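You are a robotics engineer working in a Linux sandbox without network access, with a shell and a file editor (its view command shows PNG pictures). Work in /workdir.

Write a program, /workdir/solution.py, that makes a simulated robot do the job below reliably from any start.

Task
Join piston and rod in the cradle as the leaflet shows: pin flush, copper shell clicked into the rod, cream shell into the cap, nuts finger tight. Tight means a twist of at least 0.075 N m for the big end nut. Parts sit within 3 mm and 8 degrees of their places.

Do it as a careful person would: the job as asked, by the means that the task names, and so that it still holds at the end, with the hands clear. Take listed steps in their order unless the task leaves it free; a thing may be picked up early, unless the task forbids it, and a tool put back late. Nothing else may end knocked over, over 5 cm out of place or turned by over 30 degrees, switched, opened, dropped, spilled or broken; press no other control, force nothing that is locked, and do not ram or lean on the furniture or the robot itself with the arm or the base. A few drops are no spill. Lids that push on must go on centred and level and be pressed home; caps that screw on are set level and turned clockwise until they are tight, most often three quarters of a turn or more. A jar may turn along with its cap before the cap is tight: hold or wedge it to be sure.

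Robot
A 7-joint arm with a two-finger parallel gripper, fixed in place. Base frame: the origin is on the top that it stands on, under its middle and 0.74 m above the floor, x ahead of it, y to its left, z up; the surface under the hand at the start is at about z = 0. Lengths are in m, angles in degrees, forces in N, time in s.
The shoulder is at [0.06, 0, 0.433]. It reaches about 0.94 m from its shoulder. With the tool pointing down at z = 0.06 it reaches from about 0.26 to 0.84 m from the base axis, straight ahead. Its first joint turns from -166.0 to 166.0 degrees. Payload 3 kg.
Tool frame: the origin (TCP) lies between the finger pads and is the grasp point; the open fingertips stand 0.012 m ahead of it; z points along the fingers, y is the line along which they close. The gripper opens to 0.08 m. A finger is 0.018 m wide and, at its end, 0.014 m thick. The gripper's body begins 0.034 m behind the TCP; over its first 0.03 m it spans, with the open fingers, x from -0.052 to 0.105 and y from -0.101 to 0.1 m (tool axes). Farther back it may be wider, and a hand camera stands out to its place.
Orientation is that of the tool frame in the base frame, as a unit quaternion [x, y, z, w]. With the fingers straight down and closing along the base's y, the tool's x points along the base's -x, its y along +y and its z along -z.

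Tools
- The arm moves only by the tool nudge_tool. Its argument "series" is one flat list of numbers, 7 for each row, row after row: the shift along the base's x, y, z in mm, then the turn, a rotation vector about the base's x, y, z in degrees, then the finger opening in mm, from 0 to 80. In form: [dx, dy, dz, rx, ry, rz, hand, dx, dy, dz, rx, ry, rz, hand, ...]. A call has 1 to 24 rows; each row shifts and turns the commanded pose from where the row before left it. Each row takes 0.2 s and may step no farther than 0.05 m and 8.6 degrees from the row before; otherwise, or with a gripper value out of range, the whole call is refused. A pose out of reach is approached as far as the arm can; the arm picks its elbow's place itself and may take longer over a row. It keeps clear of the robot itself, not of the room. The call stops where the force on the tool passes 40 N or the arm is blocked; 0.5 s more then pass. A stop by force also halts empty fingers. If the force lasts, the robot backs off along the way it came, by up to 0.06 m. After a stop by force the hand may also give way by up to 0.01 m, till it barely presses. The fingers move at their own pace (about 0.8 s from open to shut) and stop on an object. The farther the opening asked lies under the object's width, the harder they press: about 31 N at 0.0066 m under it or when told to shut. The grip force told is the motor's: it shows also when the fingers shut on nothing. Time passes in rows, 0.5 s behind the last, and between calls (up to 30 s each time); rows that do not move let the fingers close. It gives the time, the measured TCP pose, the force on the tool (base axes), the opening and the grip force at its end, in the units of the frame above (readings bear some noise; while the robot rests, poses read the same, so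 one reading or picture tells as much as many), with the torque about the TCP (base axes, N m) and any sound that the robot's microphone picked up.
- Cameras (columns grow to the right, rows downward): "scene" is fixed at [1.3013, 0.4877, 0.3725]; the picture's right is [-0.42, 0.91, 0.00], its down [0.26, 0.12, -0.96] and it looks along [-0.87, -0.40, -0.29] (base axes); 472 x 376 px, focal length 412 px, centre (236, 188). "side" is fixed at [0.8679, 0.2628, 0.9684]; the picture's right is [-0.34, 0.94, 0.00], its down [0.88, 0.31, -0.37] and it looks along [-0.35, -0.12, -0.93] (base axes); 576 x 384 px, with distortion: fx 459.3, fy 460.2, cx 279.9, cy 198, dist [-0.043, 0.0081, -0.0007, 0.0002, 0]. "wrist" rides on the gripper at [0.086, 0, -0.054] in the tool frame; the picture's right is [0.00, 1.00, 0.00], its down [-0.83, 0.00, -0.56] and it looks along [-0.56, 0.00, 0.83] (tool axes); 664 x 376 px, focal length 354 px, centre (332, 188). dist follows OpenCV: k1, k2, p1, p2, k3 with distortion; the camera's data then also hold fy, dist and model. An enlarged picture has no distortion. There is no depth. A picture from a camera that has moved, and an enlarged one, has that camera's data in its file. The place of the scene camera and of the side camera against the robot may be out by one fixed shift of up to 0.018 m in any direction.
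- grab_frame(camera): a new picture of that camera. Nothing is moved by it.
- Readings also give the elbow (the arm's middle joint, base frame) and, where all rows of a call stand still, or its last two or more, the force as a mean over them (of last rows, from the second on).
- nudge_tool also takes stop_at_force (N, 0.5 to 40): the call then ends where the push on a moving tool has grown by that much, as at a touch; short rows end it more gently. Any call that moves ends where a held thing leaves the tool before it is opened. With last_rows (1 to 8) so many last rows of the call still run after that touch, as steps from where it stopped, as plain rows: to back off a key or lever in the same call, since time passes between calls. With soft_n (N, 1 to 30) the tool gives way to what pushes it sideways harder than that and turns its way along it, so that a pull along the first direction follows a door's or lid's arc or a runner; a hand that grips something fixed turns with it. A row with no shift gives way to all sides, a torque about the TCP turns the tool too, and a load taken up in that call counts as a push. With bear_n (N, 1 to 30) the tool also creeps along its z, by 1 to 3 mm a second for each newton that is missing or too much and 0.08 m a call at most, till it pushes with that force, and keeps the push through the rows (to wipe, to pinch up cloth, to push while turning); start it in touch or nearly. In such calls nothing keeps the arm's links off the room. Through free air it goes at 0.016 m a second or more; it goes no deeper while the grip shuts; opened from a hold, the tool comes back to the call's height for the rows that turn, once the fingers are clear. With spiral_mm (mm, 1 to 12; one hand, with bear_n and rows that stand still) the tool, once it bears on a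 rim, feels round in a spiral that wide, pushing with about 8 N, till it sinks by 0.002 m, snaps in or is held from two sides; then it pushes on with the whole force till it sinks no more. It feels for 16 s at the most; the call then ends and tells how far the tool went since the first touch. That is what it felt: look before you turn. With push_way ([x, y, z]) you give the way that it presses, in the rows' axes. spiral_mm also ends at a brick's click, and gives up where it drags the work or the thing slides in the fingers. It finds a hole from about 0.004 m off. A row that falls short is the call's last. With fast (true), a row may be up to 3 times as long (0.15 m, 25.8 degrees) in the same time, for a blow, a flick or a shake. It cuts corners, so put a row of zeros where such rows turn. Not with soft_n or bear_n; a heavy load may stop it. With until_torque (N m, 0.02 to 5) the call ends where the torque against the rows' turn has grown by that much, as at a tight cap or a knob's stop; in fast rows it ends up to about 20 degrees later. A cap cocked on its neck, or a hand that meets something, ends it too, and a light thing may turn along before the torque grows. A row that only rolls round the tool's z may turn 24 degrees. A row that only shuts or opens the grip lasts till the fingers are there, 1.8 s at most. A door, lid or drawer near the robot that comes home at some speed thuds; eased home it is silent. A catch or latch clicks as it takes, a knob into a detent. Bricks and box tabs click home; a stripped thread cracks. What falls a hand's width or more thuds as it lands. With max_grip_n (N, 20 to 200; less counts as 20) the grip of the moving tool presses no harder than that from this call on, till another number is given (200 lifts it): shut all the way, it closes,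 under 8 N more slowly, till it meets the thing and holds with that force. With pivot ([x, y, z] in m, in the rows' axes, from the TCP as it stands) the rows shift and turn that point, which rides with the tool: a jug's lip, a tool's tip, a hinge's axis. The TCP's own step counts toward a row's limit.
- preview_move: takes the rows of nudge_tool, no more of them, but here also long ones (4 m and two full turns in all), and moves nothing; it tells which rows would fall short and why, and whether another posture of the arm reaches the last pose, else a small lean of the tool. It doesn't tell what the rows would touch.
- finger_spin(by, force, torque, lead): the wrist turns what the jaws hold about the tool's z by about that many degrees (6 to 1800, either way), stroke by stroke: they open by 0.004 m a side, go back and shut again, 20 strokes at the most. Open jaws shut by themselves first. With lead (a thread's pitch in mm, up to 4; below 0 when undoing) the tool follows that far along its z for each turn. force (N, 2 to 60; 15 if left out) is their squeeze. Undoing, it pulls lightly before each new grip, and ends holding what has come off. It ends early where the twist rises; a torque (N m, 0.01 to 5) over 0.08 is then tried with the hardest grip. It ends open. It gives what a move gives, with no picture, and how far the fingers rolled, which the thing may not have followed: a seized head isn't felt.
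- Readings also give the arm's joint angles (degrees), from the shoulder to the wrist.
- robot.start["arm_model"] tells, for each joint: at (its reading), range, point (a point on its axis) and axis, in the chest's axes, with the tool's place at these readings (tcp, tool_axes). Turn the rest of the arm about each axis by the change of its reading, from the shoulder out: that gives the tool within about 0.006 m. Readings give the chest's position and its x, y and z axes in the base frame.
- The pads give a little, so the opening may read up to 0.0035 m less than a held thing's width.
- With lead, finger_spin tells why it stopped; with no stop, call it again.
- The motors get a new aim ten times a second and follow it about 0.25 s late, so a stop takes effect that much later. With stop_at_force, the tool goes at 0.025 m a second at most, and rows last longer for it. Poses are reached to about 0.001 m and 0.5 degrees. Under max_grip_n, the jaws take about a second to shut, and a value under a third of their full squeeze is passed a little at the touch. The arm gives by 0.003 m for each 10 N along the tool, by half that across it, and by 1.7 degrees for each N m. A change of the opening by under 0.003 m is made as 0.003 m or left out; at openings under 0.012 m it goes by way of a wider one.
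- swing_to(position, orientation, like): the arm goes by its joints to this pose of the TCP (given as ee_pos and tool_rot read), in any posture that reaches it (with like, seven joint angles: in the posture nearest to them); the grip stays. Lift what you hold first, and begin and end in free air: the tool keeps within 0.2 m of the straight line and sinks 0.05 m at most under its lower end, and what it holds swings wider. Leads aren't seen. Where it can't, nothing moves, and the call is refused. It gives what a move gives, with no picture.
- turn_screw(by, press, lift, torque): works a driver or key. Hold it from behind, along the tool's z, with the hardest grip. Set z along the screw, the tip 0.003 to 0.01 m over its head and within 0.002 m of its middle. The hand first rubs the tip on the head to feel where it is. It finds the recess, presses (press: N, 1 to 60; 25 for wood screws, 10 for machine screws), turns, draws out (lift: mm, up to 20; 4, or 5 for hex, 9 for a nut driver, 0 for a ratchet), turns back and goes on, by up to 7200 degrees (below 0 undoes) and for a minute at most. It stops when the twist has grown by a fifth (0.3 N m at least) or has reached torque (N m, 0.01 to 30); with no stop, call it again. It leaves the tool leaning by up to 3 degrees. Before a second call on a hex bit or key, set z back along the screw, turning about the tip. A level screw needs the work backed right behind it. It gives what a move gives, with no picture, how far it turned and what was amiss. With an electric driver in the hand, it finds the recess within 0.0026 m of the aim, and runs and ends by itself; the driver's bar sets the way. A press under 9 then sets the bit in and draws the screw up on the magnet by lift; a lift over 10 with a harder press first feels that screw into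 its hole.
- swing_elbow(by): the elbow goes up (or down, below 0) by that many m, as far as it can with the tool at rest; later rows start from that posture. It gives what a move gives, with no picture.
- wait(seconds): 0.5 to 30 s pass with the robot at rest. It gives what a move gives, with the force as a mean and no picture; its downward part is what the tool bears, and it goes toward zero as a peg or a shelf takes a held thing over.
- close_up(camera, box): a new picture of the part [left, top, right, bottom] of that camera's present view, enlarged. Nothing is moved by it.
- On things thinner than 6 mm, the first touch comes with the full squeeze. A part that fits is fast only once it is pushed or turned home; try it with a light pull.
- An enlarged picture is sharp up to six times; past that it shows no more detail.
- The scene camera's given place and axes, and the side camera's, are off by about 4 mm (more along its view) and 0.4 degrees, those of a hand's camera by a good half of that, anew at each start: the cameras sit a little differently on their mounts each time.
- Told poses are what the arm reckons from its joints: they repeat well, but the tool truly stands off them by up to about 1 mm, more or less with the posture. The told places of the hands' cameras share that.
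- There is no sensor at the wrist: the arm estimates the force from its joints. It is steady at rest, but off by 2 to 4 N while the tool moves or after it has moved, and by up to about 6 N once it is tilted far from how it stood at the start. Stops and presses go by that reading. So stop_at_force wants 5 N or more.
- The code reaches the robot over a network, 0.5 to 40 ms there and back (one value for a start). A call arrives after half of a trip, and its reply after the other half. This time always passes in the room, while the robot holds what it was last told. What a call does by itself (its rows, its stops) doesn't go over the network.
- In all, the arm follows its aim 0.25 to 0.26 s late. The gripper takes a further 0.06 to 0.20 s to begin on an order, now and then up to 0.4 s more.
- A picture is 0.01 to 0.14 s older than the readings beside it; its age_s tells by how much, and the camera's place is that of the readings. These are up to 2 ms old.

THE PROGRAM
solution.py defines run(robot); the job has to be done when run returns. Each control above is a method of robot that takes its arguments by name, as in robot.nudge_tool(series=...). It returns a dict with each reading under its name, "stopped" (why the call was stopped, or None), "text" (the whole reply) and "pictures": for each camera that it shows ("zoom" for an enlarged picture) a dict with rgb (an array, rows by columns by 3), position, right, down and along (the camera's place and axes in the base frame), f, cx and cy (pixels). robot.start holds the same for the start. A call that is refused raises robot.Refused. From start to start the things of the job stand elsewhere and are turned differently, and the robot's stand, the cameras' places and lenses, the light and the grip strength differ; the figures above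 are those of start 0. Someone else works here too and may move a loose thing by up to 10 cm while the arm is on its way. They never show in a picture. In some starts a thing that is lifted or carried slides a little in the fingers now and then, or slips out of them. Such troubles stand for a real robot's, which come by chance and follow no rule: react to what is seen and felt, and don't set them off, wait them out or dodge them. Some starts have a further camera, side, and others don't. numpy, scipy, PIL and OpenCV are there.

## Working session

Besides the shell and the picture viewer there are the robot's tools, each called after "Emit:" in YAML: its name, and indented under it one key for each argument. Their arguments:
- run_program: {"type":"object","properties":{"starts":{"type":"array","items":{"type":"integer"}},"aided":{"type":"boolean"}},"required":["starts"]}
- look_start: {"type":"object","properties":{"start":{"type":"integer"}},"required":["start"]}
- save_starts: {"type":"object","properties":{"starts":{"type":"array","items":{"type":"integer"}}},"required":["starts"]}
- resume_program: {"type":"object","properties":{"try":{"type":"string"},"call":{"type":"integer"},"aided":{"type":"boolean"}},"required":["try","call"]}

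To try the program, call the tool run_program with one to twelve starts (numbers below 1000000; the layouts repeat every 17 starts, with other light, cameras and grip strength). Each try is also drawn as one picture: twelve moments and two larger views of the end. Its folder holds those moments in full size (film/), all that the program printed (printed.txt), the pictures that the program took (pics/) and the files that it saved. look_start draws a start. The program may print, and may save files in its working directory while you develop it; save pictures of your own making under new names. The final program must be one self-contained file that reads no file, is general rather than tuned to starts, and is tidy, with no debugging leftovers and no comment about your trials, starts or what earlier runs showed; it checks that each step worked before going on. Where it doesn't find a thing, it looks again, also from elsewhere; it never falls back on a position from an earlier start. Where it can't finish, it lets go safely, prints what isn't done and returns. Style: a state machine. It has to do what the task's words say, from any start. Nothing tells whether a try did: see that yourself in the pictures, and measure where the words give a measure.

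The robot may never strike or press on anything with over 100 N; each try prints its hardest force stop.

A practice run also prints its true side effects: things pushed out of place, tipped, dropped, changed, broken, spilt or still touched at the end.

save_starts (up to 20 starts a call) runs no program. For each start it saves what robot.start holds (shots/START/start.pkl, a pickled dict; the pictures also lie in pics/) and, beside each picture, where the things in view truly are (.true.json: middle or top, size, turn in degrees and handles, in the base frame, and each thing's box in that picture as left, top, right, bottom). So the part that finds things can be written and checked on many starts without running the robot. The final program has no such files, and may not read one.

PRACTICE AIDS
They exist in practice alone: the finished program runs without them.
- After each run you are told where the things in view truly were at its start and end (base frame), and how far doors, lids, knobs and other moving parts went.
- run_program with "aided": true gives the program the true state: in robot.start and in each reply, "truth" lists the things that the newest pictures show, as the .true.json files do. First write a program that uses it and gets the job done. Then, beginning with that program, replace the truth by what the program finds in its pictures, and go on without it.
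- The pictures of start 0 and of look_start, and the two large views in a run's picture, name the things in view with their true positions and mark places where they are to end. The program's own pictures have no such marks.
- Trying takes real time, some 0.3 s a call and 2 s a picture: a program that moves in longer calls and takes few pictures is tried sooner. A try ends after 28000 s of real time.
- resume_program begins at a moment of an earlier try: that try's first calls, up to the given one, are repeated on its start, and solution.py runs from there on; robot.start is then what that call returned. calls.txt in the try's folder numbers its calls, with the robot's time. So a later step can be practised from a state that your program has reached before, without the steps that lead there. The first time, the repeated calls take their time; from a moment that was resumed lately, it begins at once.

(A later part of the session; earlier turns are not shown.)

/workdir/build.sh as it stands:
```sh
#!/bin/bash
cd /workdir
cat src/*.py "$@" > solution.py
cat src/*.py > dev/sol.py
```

```bash
cd /workdir && cat src/e_bench.py src/f_sight.py src/g_hand.py
```

```text
# ------------------------------------------------------------------------------------- bench

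@dataclass
class Grasp:
    tool: np.ndarray        # the tool's pose in the part's frame
    width: float            # mm between the pads
    cost: float

    @property
    def opening(self):
        return min(self.width + 10, 80)


def fan(centre, width, depths, cost=0.0, angles=range(0, 360, 4)):
    """Grasps that close along the y of a frame in a part, from all round and with the camera on either side.

    The tool stays back from the frame's origin by one of the depths; the first ones are the best.
    """
    return [Grasp(centre @ turn(y=180 + a) @ shift(z=-back) @ turn(z=roll), width, cost + 0.4 * rank)
            for a in angles for rank, back in enumerate(depths) for roll in (0, 180)]


ALONG_BORE = turn(z=90)
UPRIGHT, UPSIDE_DOWN, ON_FACE, ON_FLANK = np.eye(4), turn(y=180), turn(y=90), turn(x=90)
HALF_TURNS = [np.eye(4), turn(z=180)]


@dataclass(eq=False)
class Part:
    name: str
    shape: Shape
    rests: list             # the ways that it can lie, beginning with the one that it is fitted from
    twins: list             # turns that leave it looking the same
    grasps: list            # grasps by which it can be fitted
    other_grasps: list      # grasps that only serve to lay it down differently
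    pose: np.ndarray = None
    fitted: bool = False

    @property
    def middle(self):
        return apply(self.pose, self.shape.middle)


def shell(name):
    return Part(name, SHELL, [UPRIGHT, ON_FACE, UPSIDE_DOWN], HALF_TURNS,
                fan(shift(z=-21.5) @ ALONG_BORE, 19.6, [12.0], angles=[0]),
                [grasp for a in range(-60, 61, 15) for grasp in
                 fan(turn(x=a) @ shift(z=-21.5) @ ALONG_BORE, 19.6, [5, 9, 12], 0.5, range(-40, 41, 20))]
                + fan(shift(z=-2), 43, [0, 4, 7]))


def nut(name):
    flats = [turn(z=a) for a in range(0, 180, 60)]
    return Part(name, NUT, [UPRIGHT, ON_FLANK], [turn(y=a) @ turn(z=b) for a in (0, 180) for b in range(0, 360, 60)],
                [grasp for T in flats for grasp in fan(T, 13, [13.5], angles=[0, 180])],
                [grasp for T in flats for grasp in fan(T, 13, [6, 9]) + fan(T @ ALONG_BORE, 15, [6, 9], 0.5)])


class Bench:
    """What is known about the cradle and the parts."""

    def __init__(self):
        self.cradle = None
        self.piston = Part('piston', PISTON, [UPRIGHT, ON_FLANK, UPSIDE_DOWN], HALF_TURNS,
                           fan(shift(z=PIN_HEIGHT) @ ALONG_BORE, 54, [3, 6]), fan(shift(z=32), 62, [0, 5], 0.5))
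        self.rod = Part('rod', ROD, [ON_FACE, turn(x=103)], HALF_TURNS,
                        fan(shift(z=60), 25.8, [5]), fan(shift(z=65) @ ALONG_BORE, 13, [0, 5], 0.5))
        self.pin = Part('pin', PIN, [UPRIGHT, ON_FACE], [turn(z=a) @ turn(x=b) for a in (0, 180) for b in (0, -10, 10)],
                        [grasp for end in (-24, 24) for grasp in fan(shift(x=end), 16, [6], angles=range(-44, 45, 4))],
                        fan(shift(), 16, [6, 12, 20]))
        self.copper, self.cream = shell('copper shell'), shell('cream shell')
        self.cap = Part('cap', CAP, [UPSIDE_DOWN, ON_FACE, UPRIGHT], HALF_TURNS,
                        fan(shift(z=9.8), 74.8, [5, 7]), fan(shift(z=22) @ ALONG_BORE, 20, [3, 7], 0.5))
        self.nuts = [nut('first nut'), nut('second nut')]
        self.parts = [self.piston, self.rod, self.pin, self.copper, self.cream, self.cap, *self.nuts]

    def known(self, *without):
        return [part for part in self.parts if part.pose is not None and part not in without]

    def supports(self):
        return (TABLE + BOARD).at(self.cradle)

    def furniture(self):
        return STAND + (RAILS + CHOCKS + FIXTURE + BOLTS + LEAFLET).at(self.cradle)

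    def things(self, *without):
        """The boxes of all that stands on the table and the board."""
        return sum((part.shape.boxes.at(part.pose) for part in self.known(*without)), self.furniture())

    def obstacles(self, *without):
        return self.supports() + self.things(*without)

    def scenery(self, *without):
        """The shapes that may hide a part from the camera."""
        return [(CRADLE, self.cradle)] + [(part.shape, part.pose) for part in self.known(*without)]

    def ground(self, points):
        """The height of the table, the board or the cradle's plate under some points."""
        x, y, _ = np.moveaxis(apply(inverse(self.cradle), points) / MM, -1, 0)
        height = np.select([(abs(x) < 80) & (abs(y) < 80), (abs(x) < 310) & (abs(y + 20) < 150)], [PLATE_TOP, BOARD_TOP])
        return self.cradle[2, 3] + height * MM

    def rested(self, shape, T):
        """The pose, raised or lowered until the shape touches what is under it."""
        corners = apply(T, shape.corners)
        return moved(T, EZ * (self.ground(corners) - corners[:, 2]).max())

    def free_spots(self, part):
        """Roomy places on the board within easy reach, the best first."""
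        spots = np.array([self.cradle @ shift(x, y, BOARD_TOP) for x in range(-240, 241, 20) for y in range(-120, 61, 20)])
        probe = Boxes([[-1, 1, -1, 1, 1, 60]])
        room = np.minimum(probe.gap(spots, self.things(part)), part.shape.radius / MM + 45)
        reach = np.hypot(spots[:, 0, 3], spots[:, 1, 3])
        cost = -room / 10 + (np.abs(reach - 0.55) / 0.1) ** 2 + np.linalg.norm(spots[:, :3, 3] - part.middle, axis=1) * 3
        return spots[np.argsort(cost), :3, 3]

    def settled(self, part):
        """The part's pose without what a picture cannot tell: a round part's roll and a flat one's slight tilt."""
        T, up = part.pose, part.pose[2, :3]
        if part.shape is PIN:
            return T @ turn(x=np.degrees(np.arctan2(-up[1], up[2])))
        if part.shape is SHELL and abs(up[0]) < 0.1:
            rests = [unit(up * [0, 1, 1])]
        else:
            rests = [(rest @ twin)[2, :3] for rest in part.rests for twin in part.twins]
        nearest = min(rests, key=lambda rest: angle(rest, up))
        if angle(nearest, up) > 3:
            return T
        about = pose(part.shape.middle)
        return T @ about @ aligning(nearest, up) @ inverse(about)


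# ------------------------------------------------------------------------------------- sight

class Lost(Setback):
    """A part is not where it was thought to be."""


class Sight:
    """Finds and measures things with the hand camera."""

    def __init__(self, arm, bench):
        self.arm, self.bench = arm, bench

    def heading(self, T):
        return np.degrees(np.arctan2(T[1, 0], T[0, 0]))

    def find_cradle(self):
        """Look down from high up, bearing by bearing, until the cradle shows."""
        arm = self.arm
        unknown = STAND + Boxes([[-1000, 1000, -1000, 1000, -100, 290]])
        arm.glide(moved(arm.pose, EZ * max(0.38 - arm.pose[2, 3], 0)), step=40)
        ahead = np.degrees(np.arctan2(arm.pose[1, 3], arm.pose[0, 3]))
        for reach, bearing in product((0.5, 0.68), sorted(range(-80, 121, 40), key=lambda b: abs(b - ahead))):
            target = apply(turn(z=bearing), reach * EX)
            arm.travel_to_best([arm.camera_at(target, 520, bearing, dip) for dip in (75, 85)], [0, 0], unknown)
            view = arm.picture()
            for spot in green_spots(view):
                score, T = match(CRADLE, [pose(spot) @ turn(z=a) for a in range(0, 360, 4)], view, 70, 3)[0]
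                if score > 0.5:
                    view = arm.picture(apply(T, CRADLE.middle), 0.14)
                    T = match(CRADLE, [T @ turn(z=a) for a in range(-6, 7)], view, 20, 1.5)[0][1]
                    T = refine(CRADLE, T, [view], spread([5, 5, 3], [0.3, 0.3, 2]), (2, 1.5, 1, 0.7))
                    if agreement(CRADLE, T, [view]) > 0.6:
                        self.bench.cradle = pose(T[:3, 3] * [1, 1, 0]) @ turn(z=self.heading(T))
                        return
        raise Setback('the cradle is nowhere to be seen')

    def calibrate(self):
        """Measure the cradle from several sides, and with it how the camera sits on the hand."""
        arm, bench = self.arm, self.bench
        target, views = apply(bench.cradle, [0, 0.01, 0.05]), []
        obstacles = bench.obstacles() + Boxes([[-500, 500, -250, 150, 0, 90]]).at(bench.cradle)
        ways = list(product((230, 280), range(0, 360, 20), (45, 60, 75)))
        for k in range(4):
            tools = [arm.camera_at(target, *way) for way in ways]
            costs = [way[0] / 100 + sum(4 * np.exp(-apart(T, view.tool)[1] / 40) for view in views)
                     for way, T in zip(ways, tools)]
            arm.travel_to_best(tools, costs, obstacles)
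            views.append(arm.picture(target, 0.11))
        arm.set_grip(30)
        tips = arm.picture(apply(arm.pose, [0.005, 0, 0.003]), 0.02), fingertips(arm.opening)
        arm.set_grip(80)
        arm.correction, bench.cradle = calibrate(bench.cradle, views, *tips)
        if agreement(CRADLE, bench.cradle, views) < 0.65 or agreement(tips[1], np.eye(4), tips[:1]) < 0.35:
            arm.correction = np.eye(4)
            raise Setback('the pictures of the cradle do not agree')

    def look(self, middle, radius, ways, costs, earlier=()):
        """A picture of a sphere from one of the ways (distance, heading, dip), unlike the earlier views."""
        tools = [self.arm.camera_at(middle, *way) for way in ways]
        eyes = (tools @ self.arm.mount)[:, :3, 3]
        for view in earlier:
            costs = costs + 6 * np.exp(-(angle(eyes - middle, view.eye - middle) / 40) ** 2)
        self.arm.travel_to_best(tools, costs, self.bench.obstacles())
        return self.arm.picture(middle, radius)

    def look_at(self, part, earlier=()):
        """A picture of a loose part from where least hides it."""
        near = max(135, 2.3 * part.shape.radius / MM + 30)
        ways = list(product((near, near + 50, near + 120), range(0, 360, 20), (40, 56, 72)))
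        things, points = self.bench.obstacles(part), apply(part.pose, part.shape.corners[::7]) + EZ * 2 * MM
        eyes = [(self.arm.camera_at(part.middle, *way) @ self.arm.mount)[:3, 3] for way in ways]
        costs = np.array([8 * things.block(eye, points).mean() + way[0] / 60 + abs(way[2] - 52) / 50
                          for way, eye in zip(ways, eyes)])
        return self.look(part.middle, part.shape.radius * 1.1 + 0.012, ways, costs, earlier)

    def fit(self, part, views, doubt=spread(2, 4), reaches=(1.5, 1, 0.7, 0.4, 0.25), hosts=(), **options):
        """Refine a part's pose in some views, with its hosts as anchors; returns how well the pictures agree."""
        others = self.bench.scenery(part, *hosts)
        anchors = [(host.shape, host.pose) for host in hosts]
        part.pose = refine(part.shape, part.pose, views, doubt, reaches, others, anchors, **options)
        return agreement(part.shape, part.pose, views, others + anchors)

    def measure(self, part):
        """Measure a loose part from two sides; returns the views."""
        views = [self.look_at(part)]
        about = pose(part.middle)
        guesses = [about @ turn(z=a) @ inverse(about) @ part.pose for a in range(-30, 31, 3)]
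        part.pose = match(part.shape, guesses, views[0], 12, 0.8)[0][1]
        if self.fit(part, views, spread(1, 4), (2, 1.5, 1, 0.7, 0.4)) < 0.5:
            raise Lost(f'the {part.name} is not where it was')
        views.append(self.look_at(part, views))
        if self.fit(part, views, reaches=(2, 1.5, 1, 0.7, 0.4, 0.25)) < 0.55:
            raise Lost(f'the {part.name} does not lie as it seemed to')
        part.pose = self.bench.settled(part)
        return views


# ---------------------------------------------------------------------------------- handling

@dataclass
class Plan:
    grasp: Grasp
    pick_posture: np.ndarray
    path: list                  # poses of the part, from free air to where it is let go
    place_posture: np.ndarray


class Hand:
    """Picks parts up, carries them and lets them go."""
    STANDOFF = shift(z=-42)

    def __init__(self, arm, bench, sight):
        self.arm, self.bench, self.sight = arm, bench, sight
        self.part = None
        self.hold = None        # the held part's pose in the tool's frame

    def room(self, tools, opening, touched, without=()):
        """The room (mm) that the hand has at each pose; the fingers may meet the touched parts and graze the ground."""
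        bench, tools = self.bench, np.reshape(tools, (-1, 4, 4))
        room = (HAND + WRIST).gap(tools, bench.obstacles(*without)) - 2
        free = room > 0
        tips = fingers(opening)
        room[free] = np.minimum(room[free], 2 * tips.gap(tools[free], bench.things(*touched, *without)) - 2)
        room[free] = np.where(tips.gap(shift(z=3) @ tools[free], bench.supports()) > 1.5, room[free], 0)
        return room

    def costs(self, paths, openings, touched, without=()):
        """What it costs to take the tool along each path, and the posture at each path's beginning."""
        paths, openings = np.array(paths), np.array(openings)
        room, costs, postures = np.full(len(paths), 30.0), np.full(len(paths), np.inf), np.zeros((len(paths), 7))
        for stage, opening in product(range(paths.shape[1])[::-1], set(openings)):
            live = (room > 0) & (openings == opening)
            room[live] = np.minimum(room[live], self.room(paths[live, stage], opening, touched, without))
        live = room > 0
        if live.any():
            arm, obstacles = self.arm.kinematics, self.bench.obstacles(*without)
            q, strain = arm.postures(paths[live, -1], obstacles)
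            for stage in range(paths.shape[1] - 1)[::-1]:
                q, reached = arm.solve(paths[live, stage], q, ease=0.02)
                strain = np.where(reached, np.maximum(strain, arm.strain(q)), np.inf)
            costs[live], postures[live] = strain + 3 * np.exp(-room[live] / 4), q
        return costs, postures

    def plan(self, part, options, hosts=()):
        """The cheapest of the options (grasp, path of the part, cost) that the arm can carry out, if any."""
        grasps = list({id(grasp): grasp for grasp, _, _ in options}.values())
        if not grasps:
            return None
        paths = [[part.pose @ grasp.tool @ shift(z=-back) for back in (42, 20, 0)] for grasp in grasps]
        picks = dict(zip(map(id, grasps), zip(*self.costs(paths, [grasp.opening for grasp in grasps], [part]))))
        options = sorted(((cost + grasp.cost + picks[id(grasp)][0], grasp, path) for grasp, path, cost in options),
                         key=lambda option: option[0])
        options = [option for option in options if np.isfinite(option[0])]
        for first in range(0, len(options), 150):
            batch = options[first:first + 150]
            costs, postures = self.costs([np.array(path) @ grasp.tool for _, grasp, path in batch],
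                                         [grasp.opening for _, grasp, _ in batch], hosts, [part])
            costs += [cost + 0.05 * np.abs(picks[id(grasp)][1] - q).sum() for (cost, grasp, _), q in zip(batch, postures)]
            if np.isfinite(costs.min()):
                _, grasp, path = batch[costs.argmin()]
                return Plan(grasp, picks[id(grasp)][1], path, postures[costs.argmin()])
        return None

    def pick(self, part, plan, views):
        """Take a part by the plan's grasp, after a last look that it is still there, and lift it."""
        arm, grasp = self.arm, plan.grasp
        arm.travel(part.pose @ grasp.tool @ self.STANDOFF, plan.pick_posture, self.bench.obstacles())
        view, before = arm.picture(part.middle, part.shape.radius + 0.01), part.pose
        self.sight.fit(part, views + [view], spread(1, 1), (1, 0.7, 0.4, 0.25), sway=0.5)
        if agreement(part.shape, part.pose, [view], self.bench.scenery(part)) < 0.45:
            part.pose = before
            raise Lost(f'the {part.name} has been moved')
        part.pose = moved(before, part.middle - apply(before, part.shape.middle))
        offset = arm.pose[:3, 3] - (view.pose @ inverse(arm.mount))[:3, 3]
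        tool = moved(part.pose @ grasp.tool, offset)
        arm.set_grip(grasp.opening)
        arm.glide(tool @ shift(z=-28))
        if not arm.go(tool, stop_at_force=9) and apart(arm.pose, tool)[0] > 2:
            raise Setback(f'the fingers met something on their way to the {part.name}')
        arm.set_grip(0)
        self.part, self.width, self.hold = part, grasp.width, inverse(arm.pose) @ moved(part.pose, offset)
        self.hold[1, 3] = inverse(grasp.tool)[1, 3]
        self.feel()
        self.move(moved(part.pose, EZ * 0.012), moved(part.pose, EZ * 0.03 - tool[:3, 2] * 0.012))

    def feel(self):
        """Make sure that the fingers still hold the part, and keep track of where it is."""
        part = self.part
        if not -5 < self.arm.opening - self.width < 2.5:
            self.part = None
            raise Lost(f'the fingers do not hold the {part.name}')
        part.pose = self.arm.pose @ self.hold

    def move(self, *path, **options):
        """Take the held part straight through free air."""
        try:
            self.arm.glide(*[T @ inverse(self.hold) for T in path], **options)
        finally:
            self.feel()

    def push(self, *path, **options):
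        """Take the held part along a path on which it may meet something; returns the mm left to its end."""
        self.arm.go(*[T @ inverse(self.hold) for T in path], **options)
        self.feel()
        return apart(self.part.pose, path[-1])[0]

    def carry(self, plan):
        part = self.part
        try:
            self.arm.travel(plan.path[0] @ plan.grasp.tool, plan.place_posture,
                            self.bench.obstacles(part), part.shape.boxes.at(self.hold))
        finally:
            self.feel()

    def aim(self, middle, radius, hosts=()):
        """Measure how the part sits in the fingers, in one picture with the things that it is to meet."""
        arm, part = self.arm, self.part
        view = arm.picture(middle, radius)
        grip = inverse(self.hold)
        score = self.sight.fit(part, [view], spread([1.5, 0.4, 1.5], [0.5, 3, 0.5]), hosts=hosts, about=grip, sway=0.5)
        if score < 0.4:
            raise Setback(f'the {part.name} has shifted in the fingers')
        self.hold = inverse(arm.pose) @ part.pose

    def release(self, gap=8):
        self.arm.set_grip(self.width + gap)
        self.part = None

    def withdraw(self, distance=40):
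        self.arm.glide(self.arm.aim @ shift(z=-distance))

    def reach(self, paths, costs, opening, touched):
        """Bring the empty fingers to the beginning of the cheapest of some paths of the tool; returns that path."""
        more, postures = self.costs(paths, [opening] * len(paths), touched)
        best = np.argmin(more + costs + 0.1 * np.abs(postures - self.arm.q).sum(1))
        if not np.isfinite(more[best]):
            raise Setback(f'the fingers cannot get at the {touched[0].name}')
        self.arm.set_grip(opening)
        self.arm.travel(paths[best][0], postures[best], self.bench.obstacles())
        return paths[best]
```

```bash
cd /workdir && cat src/h_steps.py dev/harness.py dev/r1.py dev/r2.py dev/t14.py dev/t15.py dev/lay.py dev/t7.py
```

```text
# ------------------------------------------------------------------------------------- steps

def tilt_of(tool):
    """How far the fingers lean from straight down; below zero where the camera is then under the hand."""
    return np.copysign(angle(tool[:3, 2], -EZ), tool[2, 0])


class Step:
    """One step of the leaflet: where a part belongs, how it gets there and how that is checked."""
    approach = ()               # the part's poses on its way in, relative to its seat

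    def __init__(self, job, part, hosts=()):
        self.arm, self.bench, self.sight, self.hand = job.arm, job.bench, job.sight, job.hand
        self.part, self.hosts = part, hosts

    def seats(self):
        raise NotImplementedError

    def suits(self, tool):
        """What it costs to hold the part with this pose of the tool in the seat's frame; None if it won't do."""
        return 0

    def plan(self):
        options = [(grasp, [seat @ stage @ twin for stage in self.approach], cost)
                   for twin, grasp in product(self.part.twins, self.part.grasps)
                   if (cost := self.suits(twin @ grasp.tool)) is not None for seat in self.seats()]
        return self.hand.plan(self.part, options, self.hosts)

    def inspect(self, seat, middle, radius, ways, doubt, count=2):
        """Measure the fitted part; returns its shift (mm) and turn (degrees) from the seat, along the seat's axes."""
        part, views = self.part, []
        part.pose = seat
        ways = [(distance, heading + self.sight.heading(self.bench.cradle), dip) for distance, heading, dip in ways]
        for _ in range(count):
            views.append(self.sight.look(middle, radius, ways, np.array(ways)[:, 0] / 60, views))
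        if self.sight.fit(part, views, doubt, (2, 1.5, 1, 0.7, 0.4, 0.25), self.hosts, sway=0.5) < 0.45:
            raise Lost(f'the {part.name} is not in its place')
        error = inverse(seat) @ part.pose
        return error[:3, 3] / MM, Rotation.from_matrix(error[:3, :3]).as_rotvec(degrees=True)


class SeatPiston(Step):
    approach = shift(y=-35, z=30), shift(z=13), shift()

    def seats(self):
        return [self.bench.cradle @ PISTON_SEAT]

    def suits(self, tool):
        return abs(tilt_of(tool) + 24) / 20 if tool[1, 2] > 0.1 and tilt_of(tool) > -50 else None

    def fit(self, plan):
        hand, (_, hover, seat) = self.hand, plan.path
        hand.move(hover)
        hand.aim(apply(seat, [0, 0, 0.02]), 0.055)
        hand.move(hover @ shift(z=-2))
        left = hand.push(seat @ shift(z=-1), stop_at_force=6)
        print('left', left)
        hand.release()
        hand.withdraw()

    def check(self):
        seat = self.seats()[0]
        ways = list(product((160, 210), range(-20, 201, 20), (45, 60)))
        off, turned = self.inspect(seat, apply(seat, PISTON.middle), 0.055, ways, spread(1.5, [2, 2, 4]))
        print('piston', off, turned)


class StandRod(Step):
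    approach = turn(x=ROD_LEAN) @ shift(y=-12, z=50) @ turn(x=3), turn(x=ROD_LEAN) @ shift(z=29) @ turn(x=3), \
        turn(x=ROD_LEAN + 3), shift()

    def seats(self):
        piston = self.bench.piston.pose
        middle = apply(piston, EZ * PIN_HEIGHT * MM)
        return [pose(middle, (self.bench.cradle @ ROD_SEAT)[:3, :3])]

    def suits(self, tool):
        return abs(abs(tilt_of(tool)) - 72) / 15 + 2 * (tilt_of(tool) < 0) if 55 < abs(tilt_of(tool)) < 95 else None

    def fit(self, plan):
        hand, (_, hover, upright, seat) = self.hand, plan.path
        hand.move(hover)
        hand.aim(apply(hover, [0, 0, 0.08]), 0.1, self.hosts)
        hand.move(moved(hover, -EZ * 2 * MM))
        print('left', hand.push(upright, stop_at_force=6))
        lean = [pose(upright[:3, 3], (self.seats()[0] @ turn(x=a) @ inverse(self.seats()[0]) @ seat)[:3, :3])
                for a in (8, 6, 4, 2, 0.7)]
        print('left', hand.push(*lean, stop_at_force=8))
        hand.release()
        hand.withdraw()

    def check(self):
        seat = self.seats()[0]
        ways = list(product((210, 260), [*range(-40, 61, 20), *range(120, 221, 20)], (20, 35)))
        off, turned = self.inspect(seat, apply(seat, ROD.middle), 0.09, ways, spread(1.5, 2))
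        print('rod', off, turned)


class InsertPin(Step):
    approach = shift(x=-75, z=15), shift(x=-58), shift(x=-27)

    def seats(self):
        return [self.bench.piston.pose @ shift(z=PIN_HEIGHT) @ twin for twin in HALF_TURNS]

    def suits(self, tool):
        if tool[0, 3] < 0 < tool[0, 2] and -34 < tilt_of(tool) < -14:
            return abs(tilt_of(tool) + 20) / 10 + 4 * abs(tool[2, 1])

    def fit(self, plan):
        hand, (_, hover, inside) = self.hand, plan.path
        along = unit(inside[:3, 3] - hover[:3, 3])
        hand.move(hover)
        hand.aim(hover[:3, 3], 0.03, self.hosts)
        hand.move(moved(hover, along * 2 * MM))
        print('left', hand.push(inside, stop_at_force=6))
        hand.release()
        hand.withdraw()
        self.push_home(max(self.seats(), key=lambda seat: seat[:3, 0] @ along))

    def push_home(self, seat):
        """Push with shut fingertips until they meet the piston's boss, which leaves the pin flush with it."""
        arm, paths, costs = self.arm, [], []
        for tilt, roll in product(range(36, 81, 4), (0, 180)):
            tool = turn(y=180 - tilt) @ turn(z=roll)
            tips = apply(tool, fingertips(0).corners)
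            nose = tips[tips[:, 0].argmax()] * [1, 0, 1]
            paths.append([seat @ shift(x=-PIN_LENGTH / 2 - back) @ pose(-nose) @ tool for back in (50, 0)])
            costs.append(abs(tilt - 64) / 20)
        start, home = self.hand.reach(paths, costs, 0, [self.part, *self.hosts])
        along = seat[:3, 0]
        arm.glide(moved(home, -along * 32 * MM))
        arm.go(moved(home, along * 1 * MM), stop_at_force=6)
        print('pin left', (home - arm.pose)[:3, 3] @ along / MM)
        arm.glide(start)

    def check(self):
        seat = self.seats()[0]
        ways = list(product((140, 190), (30, 45, 135, 150), (20, 35)))
        off, turned = self.inspect(seat, seat[:3, 3], 0.045, ways, spread([3, 0.1, 0.1], 0.1))
        print('pin', off, turned)


class ClickShell(Step):
    approach = shift(z=45), shift(z=26), shift(z=2.5)

    def __init__(self, job, part, host, seat):
        super().__init__(job, part, [host])
        self.host, self.seat = host, seat

    def seats(self):
        return [self.host.pose @ self.seat]

    def suits(self, tool):
        return 0

    def fit(self, plan):
        arm, hand, (_, hover, above) = self.arm, self.hand, plan.path
        hand.move(hover)
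        hand.aim(apply(hover, [0, 0, -0.02]), 0.04, self.hosts)
        hand.move(hover @ shift(z=-6))
        print('left', hand.push(above, stop_at_force=5))
        hand.release(4)
        seat = above @ shift(z=-2.5)
        view = arm.picture(apply(seat, SHELL.middle), 0.035)
        self.sight.fit(self.part, [view], spread(1.5, 3), hosts=self.hosts)
        print('lies', (inverse(seat) @ self.part.pose)[:3, 3] / MM)
        tool = seat @ plan.grasp.tool
        arm.glide(tool @ shift(z=-14))
        arm.set_grip(0)
        arm.sounds = ''
        arm.go(tool @ shift(z=4), stop_at_force=5)
        print('touch', (inverse(tool) @ arm.pose)[:3, 3] / MM)
        for k in range(8):
            arm.go(arm.aim @ shift(z=1.2))
            print('press', (inverse(tool) @ arm.pose)[:3, 3] / MM, arm.force, arm.sounds)
            if arm.sounds:
                break
        arm.glide(tool @ shift(z=-45))
        arm.set_grip(60)

    def check(self):
        seat = self.seats()[0]
        ways = list(product((140, 190), range(0, 360, 20), (40, 55)))
        off, turned = self.inspect(seat, apply(seat, SHELL.middle), 0.04, ways, spread(1.5, [5, 1, 1]))
        print('shell', off, turned)


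# ======================= dev harness
import pickle, time, os, sys, traceback
from PIL import Image
np.set_printoptions(precision=2, suppress=True, linewidth=200)
BASE_CALLS = 0
class Proxy:
    def __init__(self, robot, n):
        self._r, self.n, self.start, self.Refused = robot, n, robot.start, robot.Refused
        self.truth = {}
    def __getattr__(self, name):
        def f(**a):
            self.n += 1
            t = time.time()
            r = getattr(self._r, name)(**a)
            if name not in ('close_up', 'grab_frame'):
                ser = np.reshape(a['series'], (-1, 7)) if 'series' in a else None
                opts = {k: v for k, v in a.items() if k not in ('series', 'position', 'orientation', 'like')}
                std = ('clock', 'ee_pos', 'tool_rot', 'force', 'wrist_torque', 'opening', 'grasp_force', 'joint', 'elbow', 'chest', 'truth', 'mean force')
                extra = [l for l in r['text'].splitlines() if not l.startswith(std) and l != r['stopped']]
                if VERBOSE and name != 'swing_to' or extra or r['stopped']:
                    print(f' #{self.n} {name}', '' if ser is None else f'{ser[:, :6].sum(0)} g{ser[-1, 6]:.0f}', opts or '',
                      np.array(r['ee_pos']) * 1000, 'F', r['force'], 'T', r['wrist_torque'], f"o{r['opening']*1000:.1f}/{r['grasp_force']}",
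                      np.round(r['joint angles']).astype(int).tolist() if name == 'swing_to' else '', (r['stopped'] or '').replace('the force on the tool changed by as much as was asked; the commanded pose now lies on the row', 'FORCE')[:200], extra or '')
            return r
        return f
VERBOSE = True
def draw(view, things):
    im = view.rgb.copy()
    for k, (shape, T) in enumerate(things):
        pts, _ = view.visible(shape, T, things[:k] + things[k + 1:], count=500)
        for x, y in view.project(apply(T, pts)):
            im[int(round(y)), int(round(x))] = (255, 0, 255) if k else (0, 255, 0)
    return im
_picture = Arm.picture
def picture(self, *a, **k):
    v = _picture(self, *a, **k); v.n = self.robot.n; return v
Arm.picture = picture
_fit = Sight.fit
def fit(self, part, views, *a, **k):
    before = part.pose; eyes = [v.eye.copy() for v in views]
    s = _fit(self, part, views, *a, **k)
    d = inverse(before) @ part.pose
    print(f'  fit {part.name} {[v.n for v in views]} {s:.2f} moved', (apply(d, part.shape.middle) - part.shape.middle) / MM, Rotation.from_matrix(d[:3, :3]).as_rotvec(degrees=True), 'sway', (views[-1].eye - eyes[-1]) / MM)
    for v in views:
        Image.fromarray(draw(v, [(part.shape, part.pose)] + self.bench.scenery(part))).save(f'ov_{v.n:04d}.png')
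    return s
Sight.fit = fit
def save(job):
    a = job.arm
    pickle.dump(dict(start={k: v for k, v in a.robot.start.items() if k != 'truth'}, corr=a.correction, aim=a.aim, grip=a.grip, cradle=job.bench.cradle,
        parts=[(p.pose, p.fitted) for p in job.bench.parts]), open(f'state_{a.robot.n}.pkl', 'wb'))
    print('== saved', a.robot.n, 't', a.reply['clock'], 'real', round(time.time() - T0), 'cpu', round(time.process_time()))
T0 = time.time()
def begin(robot, cls, path=None):
    if not path:
        return cls(Proxy(robot, 0))
    st = pickle.load(open('/workdir/runs/' + path, 'rb'))
    p = Proxy(robot, int(path.split('_')[-1][:-4])); now = p.start; p.start = st['start']
    job = cls(p); job.arm.read(now); job.arm.correction, job.arm.aim, job.arm.grip, job.bench.cradle = st['corr'], st['aim'], st['grip'], st['cradle']
    for part, (T, f) in zip(job.bench.parts, st['parts']): part.pose, part.fitted = T, f
    return job
def from_truth(job, things):
    b = job.bench; nuts = list(b.nuts)
    names = {'slipper piston': b.piston, 'forged rod': b.rod, 'big end cap': b.cap, 'copper rod shell': b.copper, 'cream cap shell': b.cream, 'bright piston pin': b.pin}
    h = job.sight.heading(b.cradle)
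    for t in things:
        p = nuts.pop() if t['name'] == 'big end nut' else names.get(t['name'])
        if not p: continue
        R = turn(z=t['yaw']) @ p.rests[0]
        if p is b.rod: R = turn(z=h + (t['yaw'] - h - 83 + 90) % 180 - 90) @ ON_FACE
        if p is b.pin: R = turn(z=h)
        p.pose = pose(t['centre']) @ R @ pose(-p.shape.middle)
class Dev:
    def __init__(self, robot):
        self.arm, self.bench = Arm(robot), Bench()
        self.sight = Sight(self.arm, self.bench)
        self.hand = Hand(self.arm, self.bench, self.sight)
def do(job, step):
    views = job.sight.measure(step.part)
    t = time.time(); plan = step.plan()
    print('plan', round(time.time() - t, 1), plan and (tilt_of(step.part.pose @ plan.grasp.tool), tilt_of(plan.path[-1] @ plan.grasp.tool), np.degrees(plan.pick_posture).round(), np.degrees(plan.place_posture).round()))
    job.hand.pick(step.part, plan, views)
    job.hand.carry(plan)
    step.fit(plan)
    step.check()
    step.part.fitted = True
    save(job)
def why(job, tools, opening, touched, without=()):
    b = job.bench
    obs = dict(table=TABLE.at(b.cradle), board=BOARD.at(b.cradle), stand=STAND, **{n: B.at(b.cradle) for n, B in dict(rails=RAILS, chocks=CHOCKS, fixture=FIXTURE, bolts=BOLTS, leaflet=LEAFLET).items()}, **{p.name: p.shape.boxes.at(p.pose) for p in b.known(*without)})
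    for T in tools:
        out = [(bn, n, round(float(g), 1)) for bn, body in dict(hand=HAND, wrist=WRIST, fingers=fingers(opening)).items() for n, B in obs.items()
               if (g := body.gap(T, B)[0]) < 2.5 and not (bn == 'fingers' and (n in [p.name for p in touched] or n in ('table', 'board') and g > -1.5))]
        print('   ', out, job.arm.kinematics.postures(T, b.obstacles(*without))[1])
def run(robot):
    job = begin(robot, Dev)
    try:
        job.sight.find_cradle(); print(job.bench.cradle)
        job.sight.calibrate(); print(job.bench.cradle, job.arm.correction[:3, 3] / MM, Rotation.from_matrix(job.arm.correction[:3, :3]).as_rotvec(degrees=True))
        sys.path.insert(0, '/workdir/dev'); import lay
        from_truth(job, lay.things(4)); save(job)
        b = job.bench
        do(job, SeatPiston(job, b.piston))
        do(job, StandRod(job, b.rod, [b.piston]))
    except Exception:
        print(traceback.format_exc())
def run(robot):
    job = begin(robot, Dev, '011_start4/state_87.pkl')
    try:
        b = job.bench
        do(job, InsertPin(job, b.pin, [b.piston, b.rod]))
        do(job, ClickShell(job, b.copper, b.rod, shift(z=ROD_LENGTH)))
        job.sight.measure(b.cap)
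        do(job, ClickShell(job, b.cream, b.cap, turn(y=180)))
    except Exception:
        print(traceback.format_exc())
import sys; sys.path.insert(0,'/workdir')
from solution import *
import lay
for i in range(17):
    class R: start=pickle.load(open(f'/workdir/shots/{i}/start.pkl','rb')); Refused=Exception
    job=Dev(R); b=job.bench; x,y,a=lay.CR[i]; b.cradle=pose([x,y,0])@turn(z=a); from_truth(job,lay.things(i))
    b.piston.pose=b.cradle@PISTON_SEAT; b.rod.pose=b.cradle@ROD_SEAT
    for step in (InsertPin(job, b.pin, [b.piston, b.rod]),ClickShell(job, b.copper, b.rod, shift(z=ROD_LENGTH)),ClickShell(job, b.cream, b.cap, turn(y=180))):
        t=time.time(); plan=step.plan()
        print(i,step.part.name,round(time.time()-t,1), plan and (round(tilt_of(step.part.pose @ plan.grasp.tool)), round(tilt_of(plan.path[-1] @ plan.grasp.tool)), np.degrees(plan.pick_posture).round(), np.degrees(plan.place_posture).round()))
        step.part.pose=step.seats()[0]
import sys; sys.path.insert(0,'/workdir')
from solution import *
import lay
for i in range(17):
    class R: start=pickle.load(open(f'/workdir/shots/{i}/start.pkl','rb')); Refused=Exception
    job=Dev(R); b=job.bench; x,y,a=lay.CR[i]; b.cradle=pose([x,y,0])@turn(z=a); from_truth(job,lay.things(i))
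    b.piston.pose=b.cradle@PISTON_SEAT; b.rod.pose=b.cradle@ROD_SEAT
    for step in (InsertPin(job, b.pin, [b.piston, b.rod]),ClickShell(job, b.copper, b.rod, shift(z=ROD_LENGTH)),ClickShell(job, b.cream, b.cap, turn(y=180))):
        t=time.time(); plan=step.plan()
        if not plan:
            print(i,step.part.name); why(job,[step.part.pose@g.tool for g in step.part.grasps],29.6,[step.part]); why(job,[step.seats()[0]@shift(z=2.5)@g.tool for g in step.part.grasps],29.6,step.hosts,[step.part])
        if 0: print(i,step.part.name,round(time.time()-t,1), plan and (round(tilt_of(step.part.pose @ plan.grasp.tool)), round(tilt_of(plan.path[-1] @ plan.grasp.tool)), np.degrees(plan.pick_posture).round(), np.degrees(plan.place_posture).round()))
        step.part.pose=step.seats()[0]
import pickle,json,numpy as np
CR={0:(.449,.173,45),1:(.343,.35,45),2:(.449,.244,45),3:(.245,.44,90),4:(.414,.279,45),5:(.44,.005,0),6:(.414,.279,45),7:(.414,.279,45),8:(.414,.279,45),9:(.414,.209,45),10:(.272,.421,45),11:(.44,-.145,0),12:(.414,.279,45),13:(.345,.44,90),14:(.379,.315,45),15:(.272,.35,45),16:(.343,.279,45)}
def things(i):
    th={}
    for c in ['side','scene','wrist']:
        for t in json.load(open(f'/workdir/shots/{i}/pics/000_{c}.true.json'))['things']:
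            if 'size' in t: th[(t['name'],tuple(t['centre']))]=t
    return list(th.values())
if __name__=='__main__':
  for i in range(17):
    x,y,a=CR[i]; c,s=np.cos(np.radians(a)),np.sin(np.radians(a))
    f=lambda p:(round((c*(p[0]-x)+s*(p[1]-y))*1000),round((-s*(p[0]-x)+c*(p[1]-y))*1000))
    out=[]
    for t in things(i):
        n={'slipper piston':'P','forged rod':'R','big end cap':'Cap','copper rod shell':'Cu','cream cap shell':'Cr','big end nut':'N'}.get(t['name'])
        if n: out.append(f"{n}{f(t['centre'])}z{round(t['centre'][2]*1000)}y{round((t['yaw']-a+90)%180-90)}"+(f"T{t['tilt']}" if t['tilt'] and n!='R' else ''))
    print(i,'base',f((0,0)),' '.join(out).replace(', ',','))
from sol import *
import pickle,time,json
from PIL import Image
np.set_printoptions(precision=3,suppress=True,linewidth=200)
def load(p):
    d=json.load(open(p[:-4]+'.json')); d['rgb']=np.array(Image.open(p).convert('RGB')); return d
def draw(view,things,scale=1):
    im=cv2.resize(view.rgb,None,fx=scale,fy=scale,interpolation=cv2.INTER_CUBIC).copy()
    for k,(shape,T) in enumerate(things):
        pts,_=view.visible(shape,T,things[:k]+things[k+1:],count=700)
        for x,y in (view.project(apply(T,pts))+.5)*scale-.5:
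            im[int(round(y)),int(round(x))]=(255,0,255) if k else (0,255,0)
    return im
if __name__=='__main__':
    import lay
    for i in range(17):
        s=pickle.load(open(f'/workdir/shots/{i}/start.pkl','rb'))
        out=[]
        for c in ('wrist','scene','side'):
            v=View(s['pictures'][c]); out.append((c,[(p[:2]-lay.CR[i][:2]).round(3).tolist() for p in green_patches(v)]))
        print(i,out)
```

View /workdir/start0/pics/000_side.png

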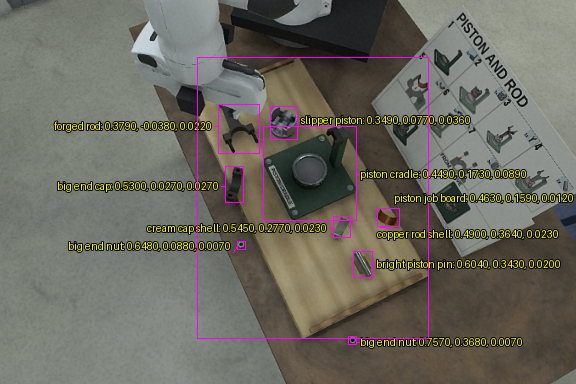

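View /workdir/runs/011_start4/film.png

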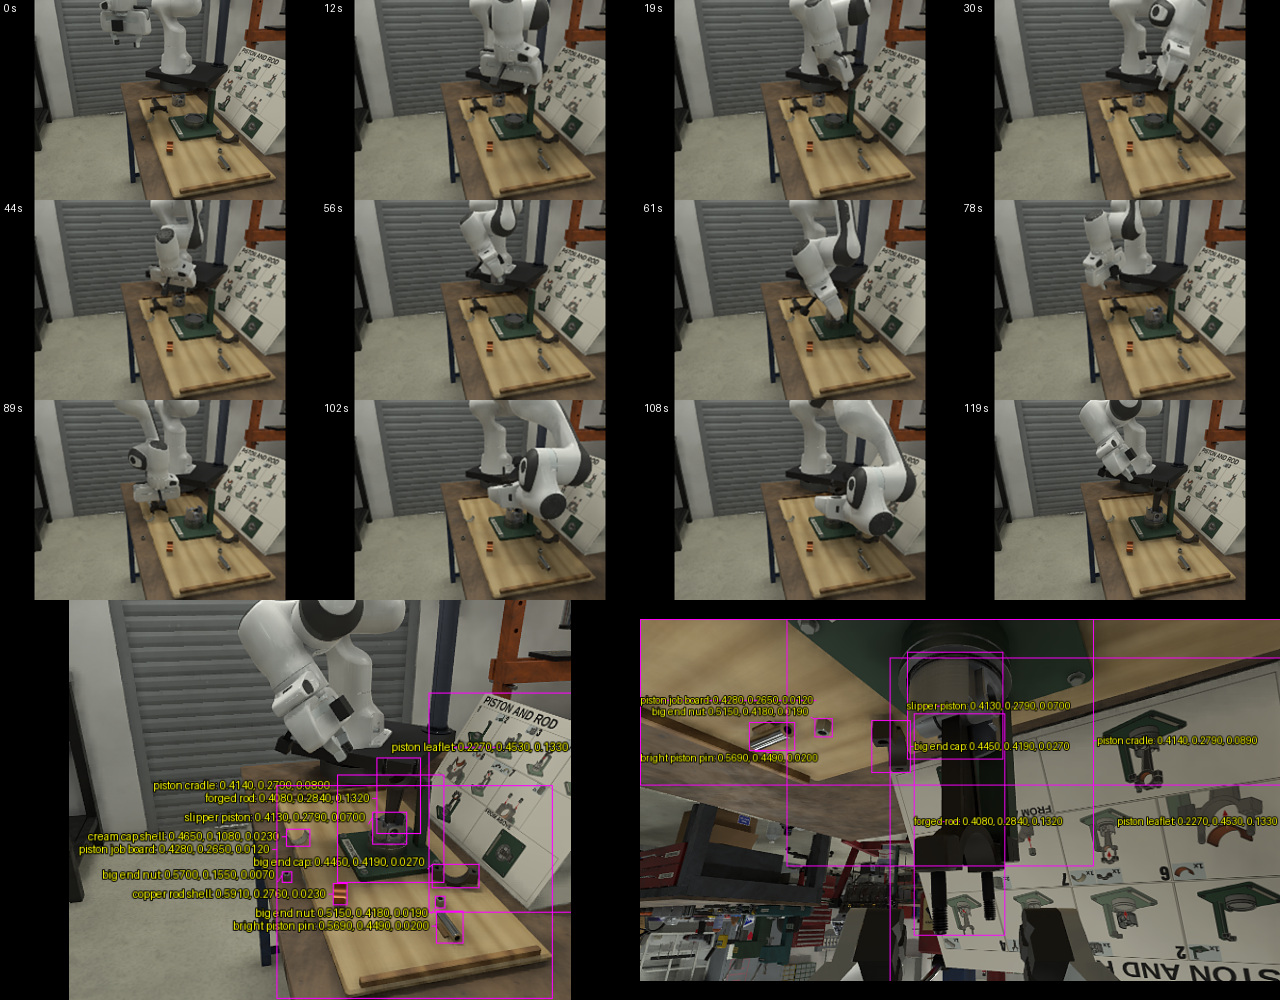

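```bash
cd /workdir && ./build.sh dev/harness.py dev/r2.py && tail -5 runs/011_start4/calls.txt && python3 dev/lay.py
```

```text
83 115.5 s swing_to
84 117.0 s swing_to
85 118.5 s swing_to
86 119.4 s swing_to
87 119.4 s close_up
0 base (-440, 195) P(-139,3)z36y-55 R(-199,-100)z22y82 Cap(-46,-161)z27y51 Cu(164,106)z23y-54 Cr(141,6)z23y35 N(81,-201)z7y49 N(356,-80)z7y-90
1 base (-490, -5) P(-146,83)z36y-72 R(-199,-100)z22y81 Cap(175,13)z27y-7 Cu(124,-185)z11y-73 Cr(121,4)z23y34 N(100,-106)z19y24 N(357,-169)z7y-7
2 base (-490, 145) P(-141,50)z36y-64 R(-199,-100)z22y81 Cap(9,-128)z27y43 Cu(165,57)z23y76 Cr(99,-150)z23y-8 N(342,81)z7y52 N(155,-60)z19y-89
3 base (-440, 245) P(-130,26)z36y89 R(-199,-100)z22y81 Cap(140,-189)z17y39T12 Cu(125,96)z23y-89 Cr(159,-104)z23y-62 N(130,28)z19y-50 N(-8,-190)z7y85T90
4 base (-490, 95) P(-210,5)z36y0 R(-199,-100)z22y83 Cap(121,77)z27y-25 Cu(123,-127)z23y72 Cr(-85,-157)z23y13 N(23,-198)z7y-69 N(170,27)z19y-63
5 base (-440, -5) P(-157,55)z36y4 R(-199,-100)z22y81 Cap(71,-127)z27y-46 Cu(-116,-192)z10y-85T90 Cr(151,-180)z17y27T50 N(341,119)z7y-88 N(15,-201)z7y28
6 base (-490, 95) P(68,-141)z36y76 R(-199,-100)z22y78 Cap(-149,33)z27y81 Cu(197,-191)z11y-8 Cr(267,-182)z11y-87 N(163,-23)z19y-13 N(156,42)z19y61
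7 base (-490, 95) P(-148,52)z36y-33 R(-199,-100)z22y83 Cap(-10,-126)z27y-56 Cu(132,2)z23y-84 Cr(131,90)z23y-27 N(284,-199)z7y-49 N(-49,-204)z7y82
8 base (-490, 95) P(-210,5)z36y0 R(-199,-100)z22y84 Cap(-7,-185)z21y21T26 Cu(349,-140)z11y51 Cr(140,-109)z23y-73 N(107,-16)z19y14 N(25,102)z19y72
9 base (-441, 145) P(-56,-185)z32y72T19 R(-199,-100)z22y63 Cap(52,-165)z27y34 Cu(127,-187)z12y-7T17 Cr(132,1)z23y-78 N(74,-103)z19y27 N(110,54)z19y51
10 base (-490, -105) P(-210,5)z36y0 R(-198,-100)z22y82 Cap(148,54)z27y88 Cu(277,-195)z11y23 Cr(153,-57)z23y74 N(142,-101)z19y27 N(26,-145)z19y-68
11 base (-440, 145) P(-210,5)z36y0 R(-199,-100)z22y82 Cap(141,44)z27y-57 Cu(158,-31)z23y74 Cr(182,-209)z11y-44 N(67,-138)z19y-86 N(13,-191)z7y57
12 base (-490, 95) P(-150,7)z36y72 R(-199,-100)z22y83 Cap(-85,-208)z15y-89 Cu(-42,-144)z23y76 Cr(97,-165)z23y-1 N(356,-103)z7y-90 N(334,50)z7y-54
13 base (-440, 345) P(-210,5)z36y0 R(-199,-100)z22y78 Cap(131,-163)z27y-75 Cu(-110,-15)z23y-2 Cr(135,-46)z23y86 N(-79,-121)z19y76 N(30,-189)z7y86
14 base (-491, 45) P(-124,20)z36y0 R(-199,-100)z22y83 Cap(353,-81)z15y-32 Cu(-79,-190)z11y57 Cr(-76,-120)z23y-43 N(38,-187)z7y24T90 N(132,-203)z7y32
15 base (-440, -55) P(-15,-142)z36y-57 R(-199,-100)z22y70 Cap(132,10)z27y83 Cu(350,-120)z11y-55 Cr(89,-156)z23y-18 N(308,-204)z7y-83 N(157,54)z19y1
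16 base (-440, 45) P(-148,52)z36y22 R(-199,-100)z22y78 Cap(93,-144)z27y-9 Cu(45,-144)z23y-32 Cr(156,-83)z23y40 N(356,21)z7y-27 N(75,106)z19y64
```

Emit:
resume_program:
  try: "011_start4"
  call: 87

```text
start 4: the program ran to its end; ended at 241 s after 90 calls; force stops 0; side effects: none; picture: runs/012_start4/film.png
truly, at the start (base frame, m): slipper piston middle [0.262, 0.134, 0.036], turned 45.0 degrees; forged rod middle [0.344, 0.068, 0.022], turned -52.0 degrees; bright piston pin middle [0.569, 0.449, 0.02], turned -42.0 degrees; big end cap middle [0.445, 0.419, 0.027], turned -160.0 degrees; copper rod shell middle [0.591, 0.276, 0.023], turned -63.0 degrees; cream cap shell middle [0.465, 0.108, 0.023], turned 58.0 degrees; big end nut middle [0.57, 0.155, 0.007], turned 156.0 degrees; big end nut middle [0.515, 0.418, 0.019], turned -18.0 degrees; piston cradle middle [0.414, 0.279, 0.089], turned 45.0 degrees; piston job board middle [0.428, 0.265, 0.012], turned 45.0 degrees
truly, at the end (base frame, m): slipper piston middle [0.413, 0.279, 0.07], turned 45.0 degrees; forged rod middle [0.408, 0.284, 0.132], turned -135.0 degrees; bright piston pin middle [0.413, 0.279, 0.071], turned -45.0 degrees; big end cap middle [0.445, 0.419, 0.027], turned -160.0 degrees; copper rod shell middle [0.405, 0.287, 0.164], turned 45.0 degrees; cream cap shell middle [0.465, 0.108, 0.023], turned 58.0 degrees; big end nut middle [0.57, 0.155, 0.007], turned 156.0 degrees; big end nut middle [0.515, 0.418, 0.019], turned -18.0 degrees; piston job board middle [0.428, 0.265, 0.012], turned 45.0 degrees; piston cradle middle [0.414, 0.279, 0.089], turned 45.0 degrees; piston leaflet middle [0.227, 0.453, 0.133], turned 46.0 degrees
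.0, -0.4] T [0.12, 0.08, 0.01] o18.5/37.9   
 #147 nudge_tool [  1.4   -1.52 -17.38   0.     0.     0.  ] g0 {'stop_at_force': 5} [403.9 287.7 170.7] F [0.4, 0.0, 0.6] T [-0.2, 0.1, 0.06] o18.5/37.6   
left 0.4915626856657859
 #148 nudge_tool [0. 0. 0. 0. 0. 0.] g24  [403.9 287.7 170.6] F [0.4, 0.2, 0.8] T [-0.2, 0.13, 0.06] o23.5/0.1   
  fit copper shell [149] 0.92 moved [ 0.08  0.57 -0.85] [0.67 0.14 0.01] sway [ 0.3  -0.09 -0.17]
lies [-0.15  0.45  1.23]
 #150 nudge_tool [-0.39  0.74  9.12  0.33  0.37  0.09] g24  [403.5 288.6 180.2] F [0.2, 0.5, -1.1] T [-0.02, 0.02, -0.07] o23.5/0.0   
 #151 nudge_tool [0. 0. 0. 0. 0. 0.] g0  [403.6 288.6 180.4] F [0.5, -0.3, -0.5] T [0.08, 0.18, -0.09] o0.0/29.7   
 #152 nudge_tool [  1.44  -1.56 -17.87   0.     0.     0.  ] g0 {'stop_at_force': 5} [404.4 287.8 170.8] F [-1.3, 0.3, 0.3] T [-0.22, 0.09, 0.02] o0.0/29.1  stopped in row 1: FORCE's line, as far along as the tool got ['heard: snap']
touch [ 0.02  0.01 -4.49]
 #153 nudge_tool [ 0.1  -0.1  -1.19  0.    0.    0.  ] g0  [404.5 288.  170.8] F [-1.4, 0.0, 2.0] T [-0.21, 0.03, 0.02] o0.0/29.9   
press [-0.06 -0.2  -4.5 ] [-1.4  0.   2. ] heard: snap
 #154 nudge_tool [-3.34  3.61 41.42  0.    0.    0.  ] g0  [401.  290.9 211. ] F [-0.8, 0.3, -1.4] T [-0.09, 0.08, 0.01] o0.0/29.7   
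 #155 nudge_tool [0. 0. 0. 0. 0. 0.] g60  [401.  291.  211.3] F [-1.1, 0.1, -1.8] T [-0.07, 0.02, 0.02] o60.1/0.1   
  fit copper shell [157, 161] 0.92 moved [-0.23  0.03  0.13] [-0.34 -0.04 -0.06] sway [-0.06  0.05  0.46]
shell [-0.24  0.09  0.13] [-0.34 -0.04 -0.06]
== saved 161 t 217.0 real 179 cpu 8
  fit cap [165] 0.73 moved [-0.53  0.21 -0.54] [-0.08 -0.05 -0.03] sway [ 0.04  0.03 -0.05]
  fit cap [165, 170] 0.70 moved [-0.65 -0.11 -0.64] [ 0.07  0.03 -0.07] sway [ 0.23  0.13 -0.04]
  fit cream shell [174] 0.83 moved [ 0.2   0.07 -0.43] [-1.54  0.45  0.28] sway [-0.   -0.02  0.04]
  fit cream shell [174, 177] 0.76 moved [ 0.36  0.62 -0.21] [ 0.13 -0.66 -0.16] sway [-0.08 -0.46 -0.09]
plan 0.2 None
Traceback (most recent call last):
  File "solution.py", line 1421, in run
    do(job, ClickShell(job, b.cream, b.cap, turn(y=180)))
    ~~^^^^^^^^^^^^^^^^^^^^^^^^^^^^^^^^^^^^^^^^^^^^^^^^^^^
  File "solution.py", line 1401, in do
    job.hand.pick(step.part, plan, views)
    ~~~~~~~~~~~~~^^^^^^^^^^^^^^^^^^^^^^^^
  File "solution.py", line 1056, in pick
    arm, grasp = self.arm, plan.grasp
                           ^^^^^^^^^^
AttributeError: 'NoneType' object has no attribute 'grasp'
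```

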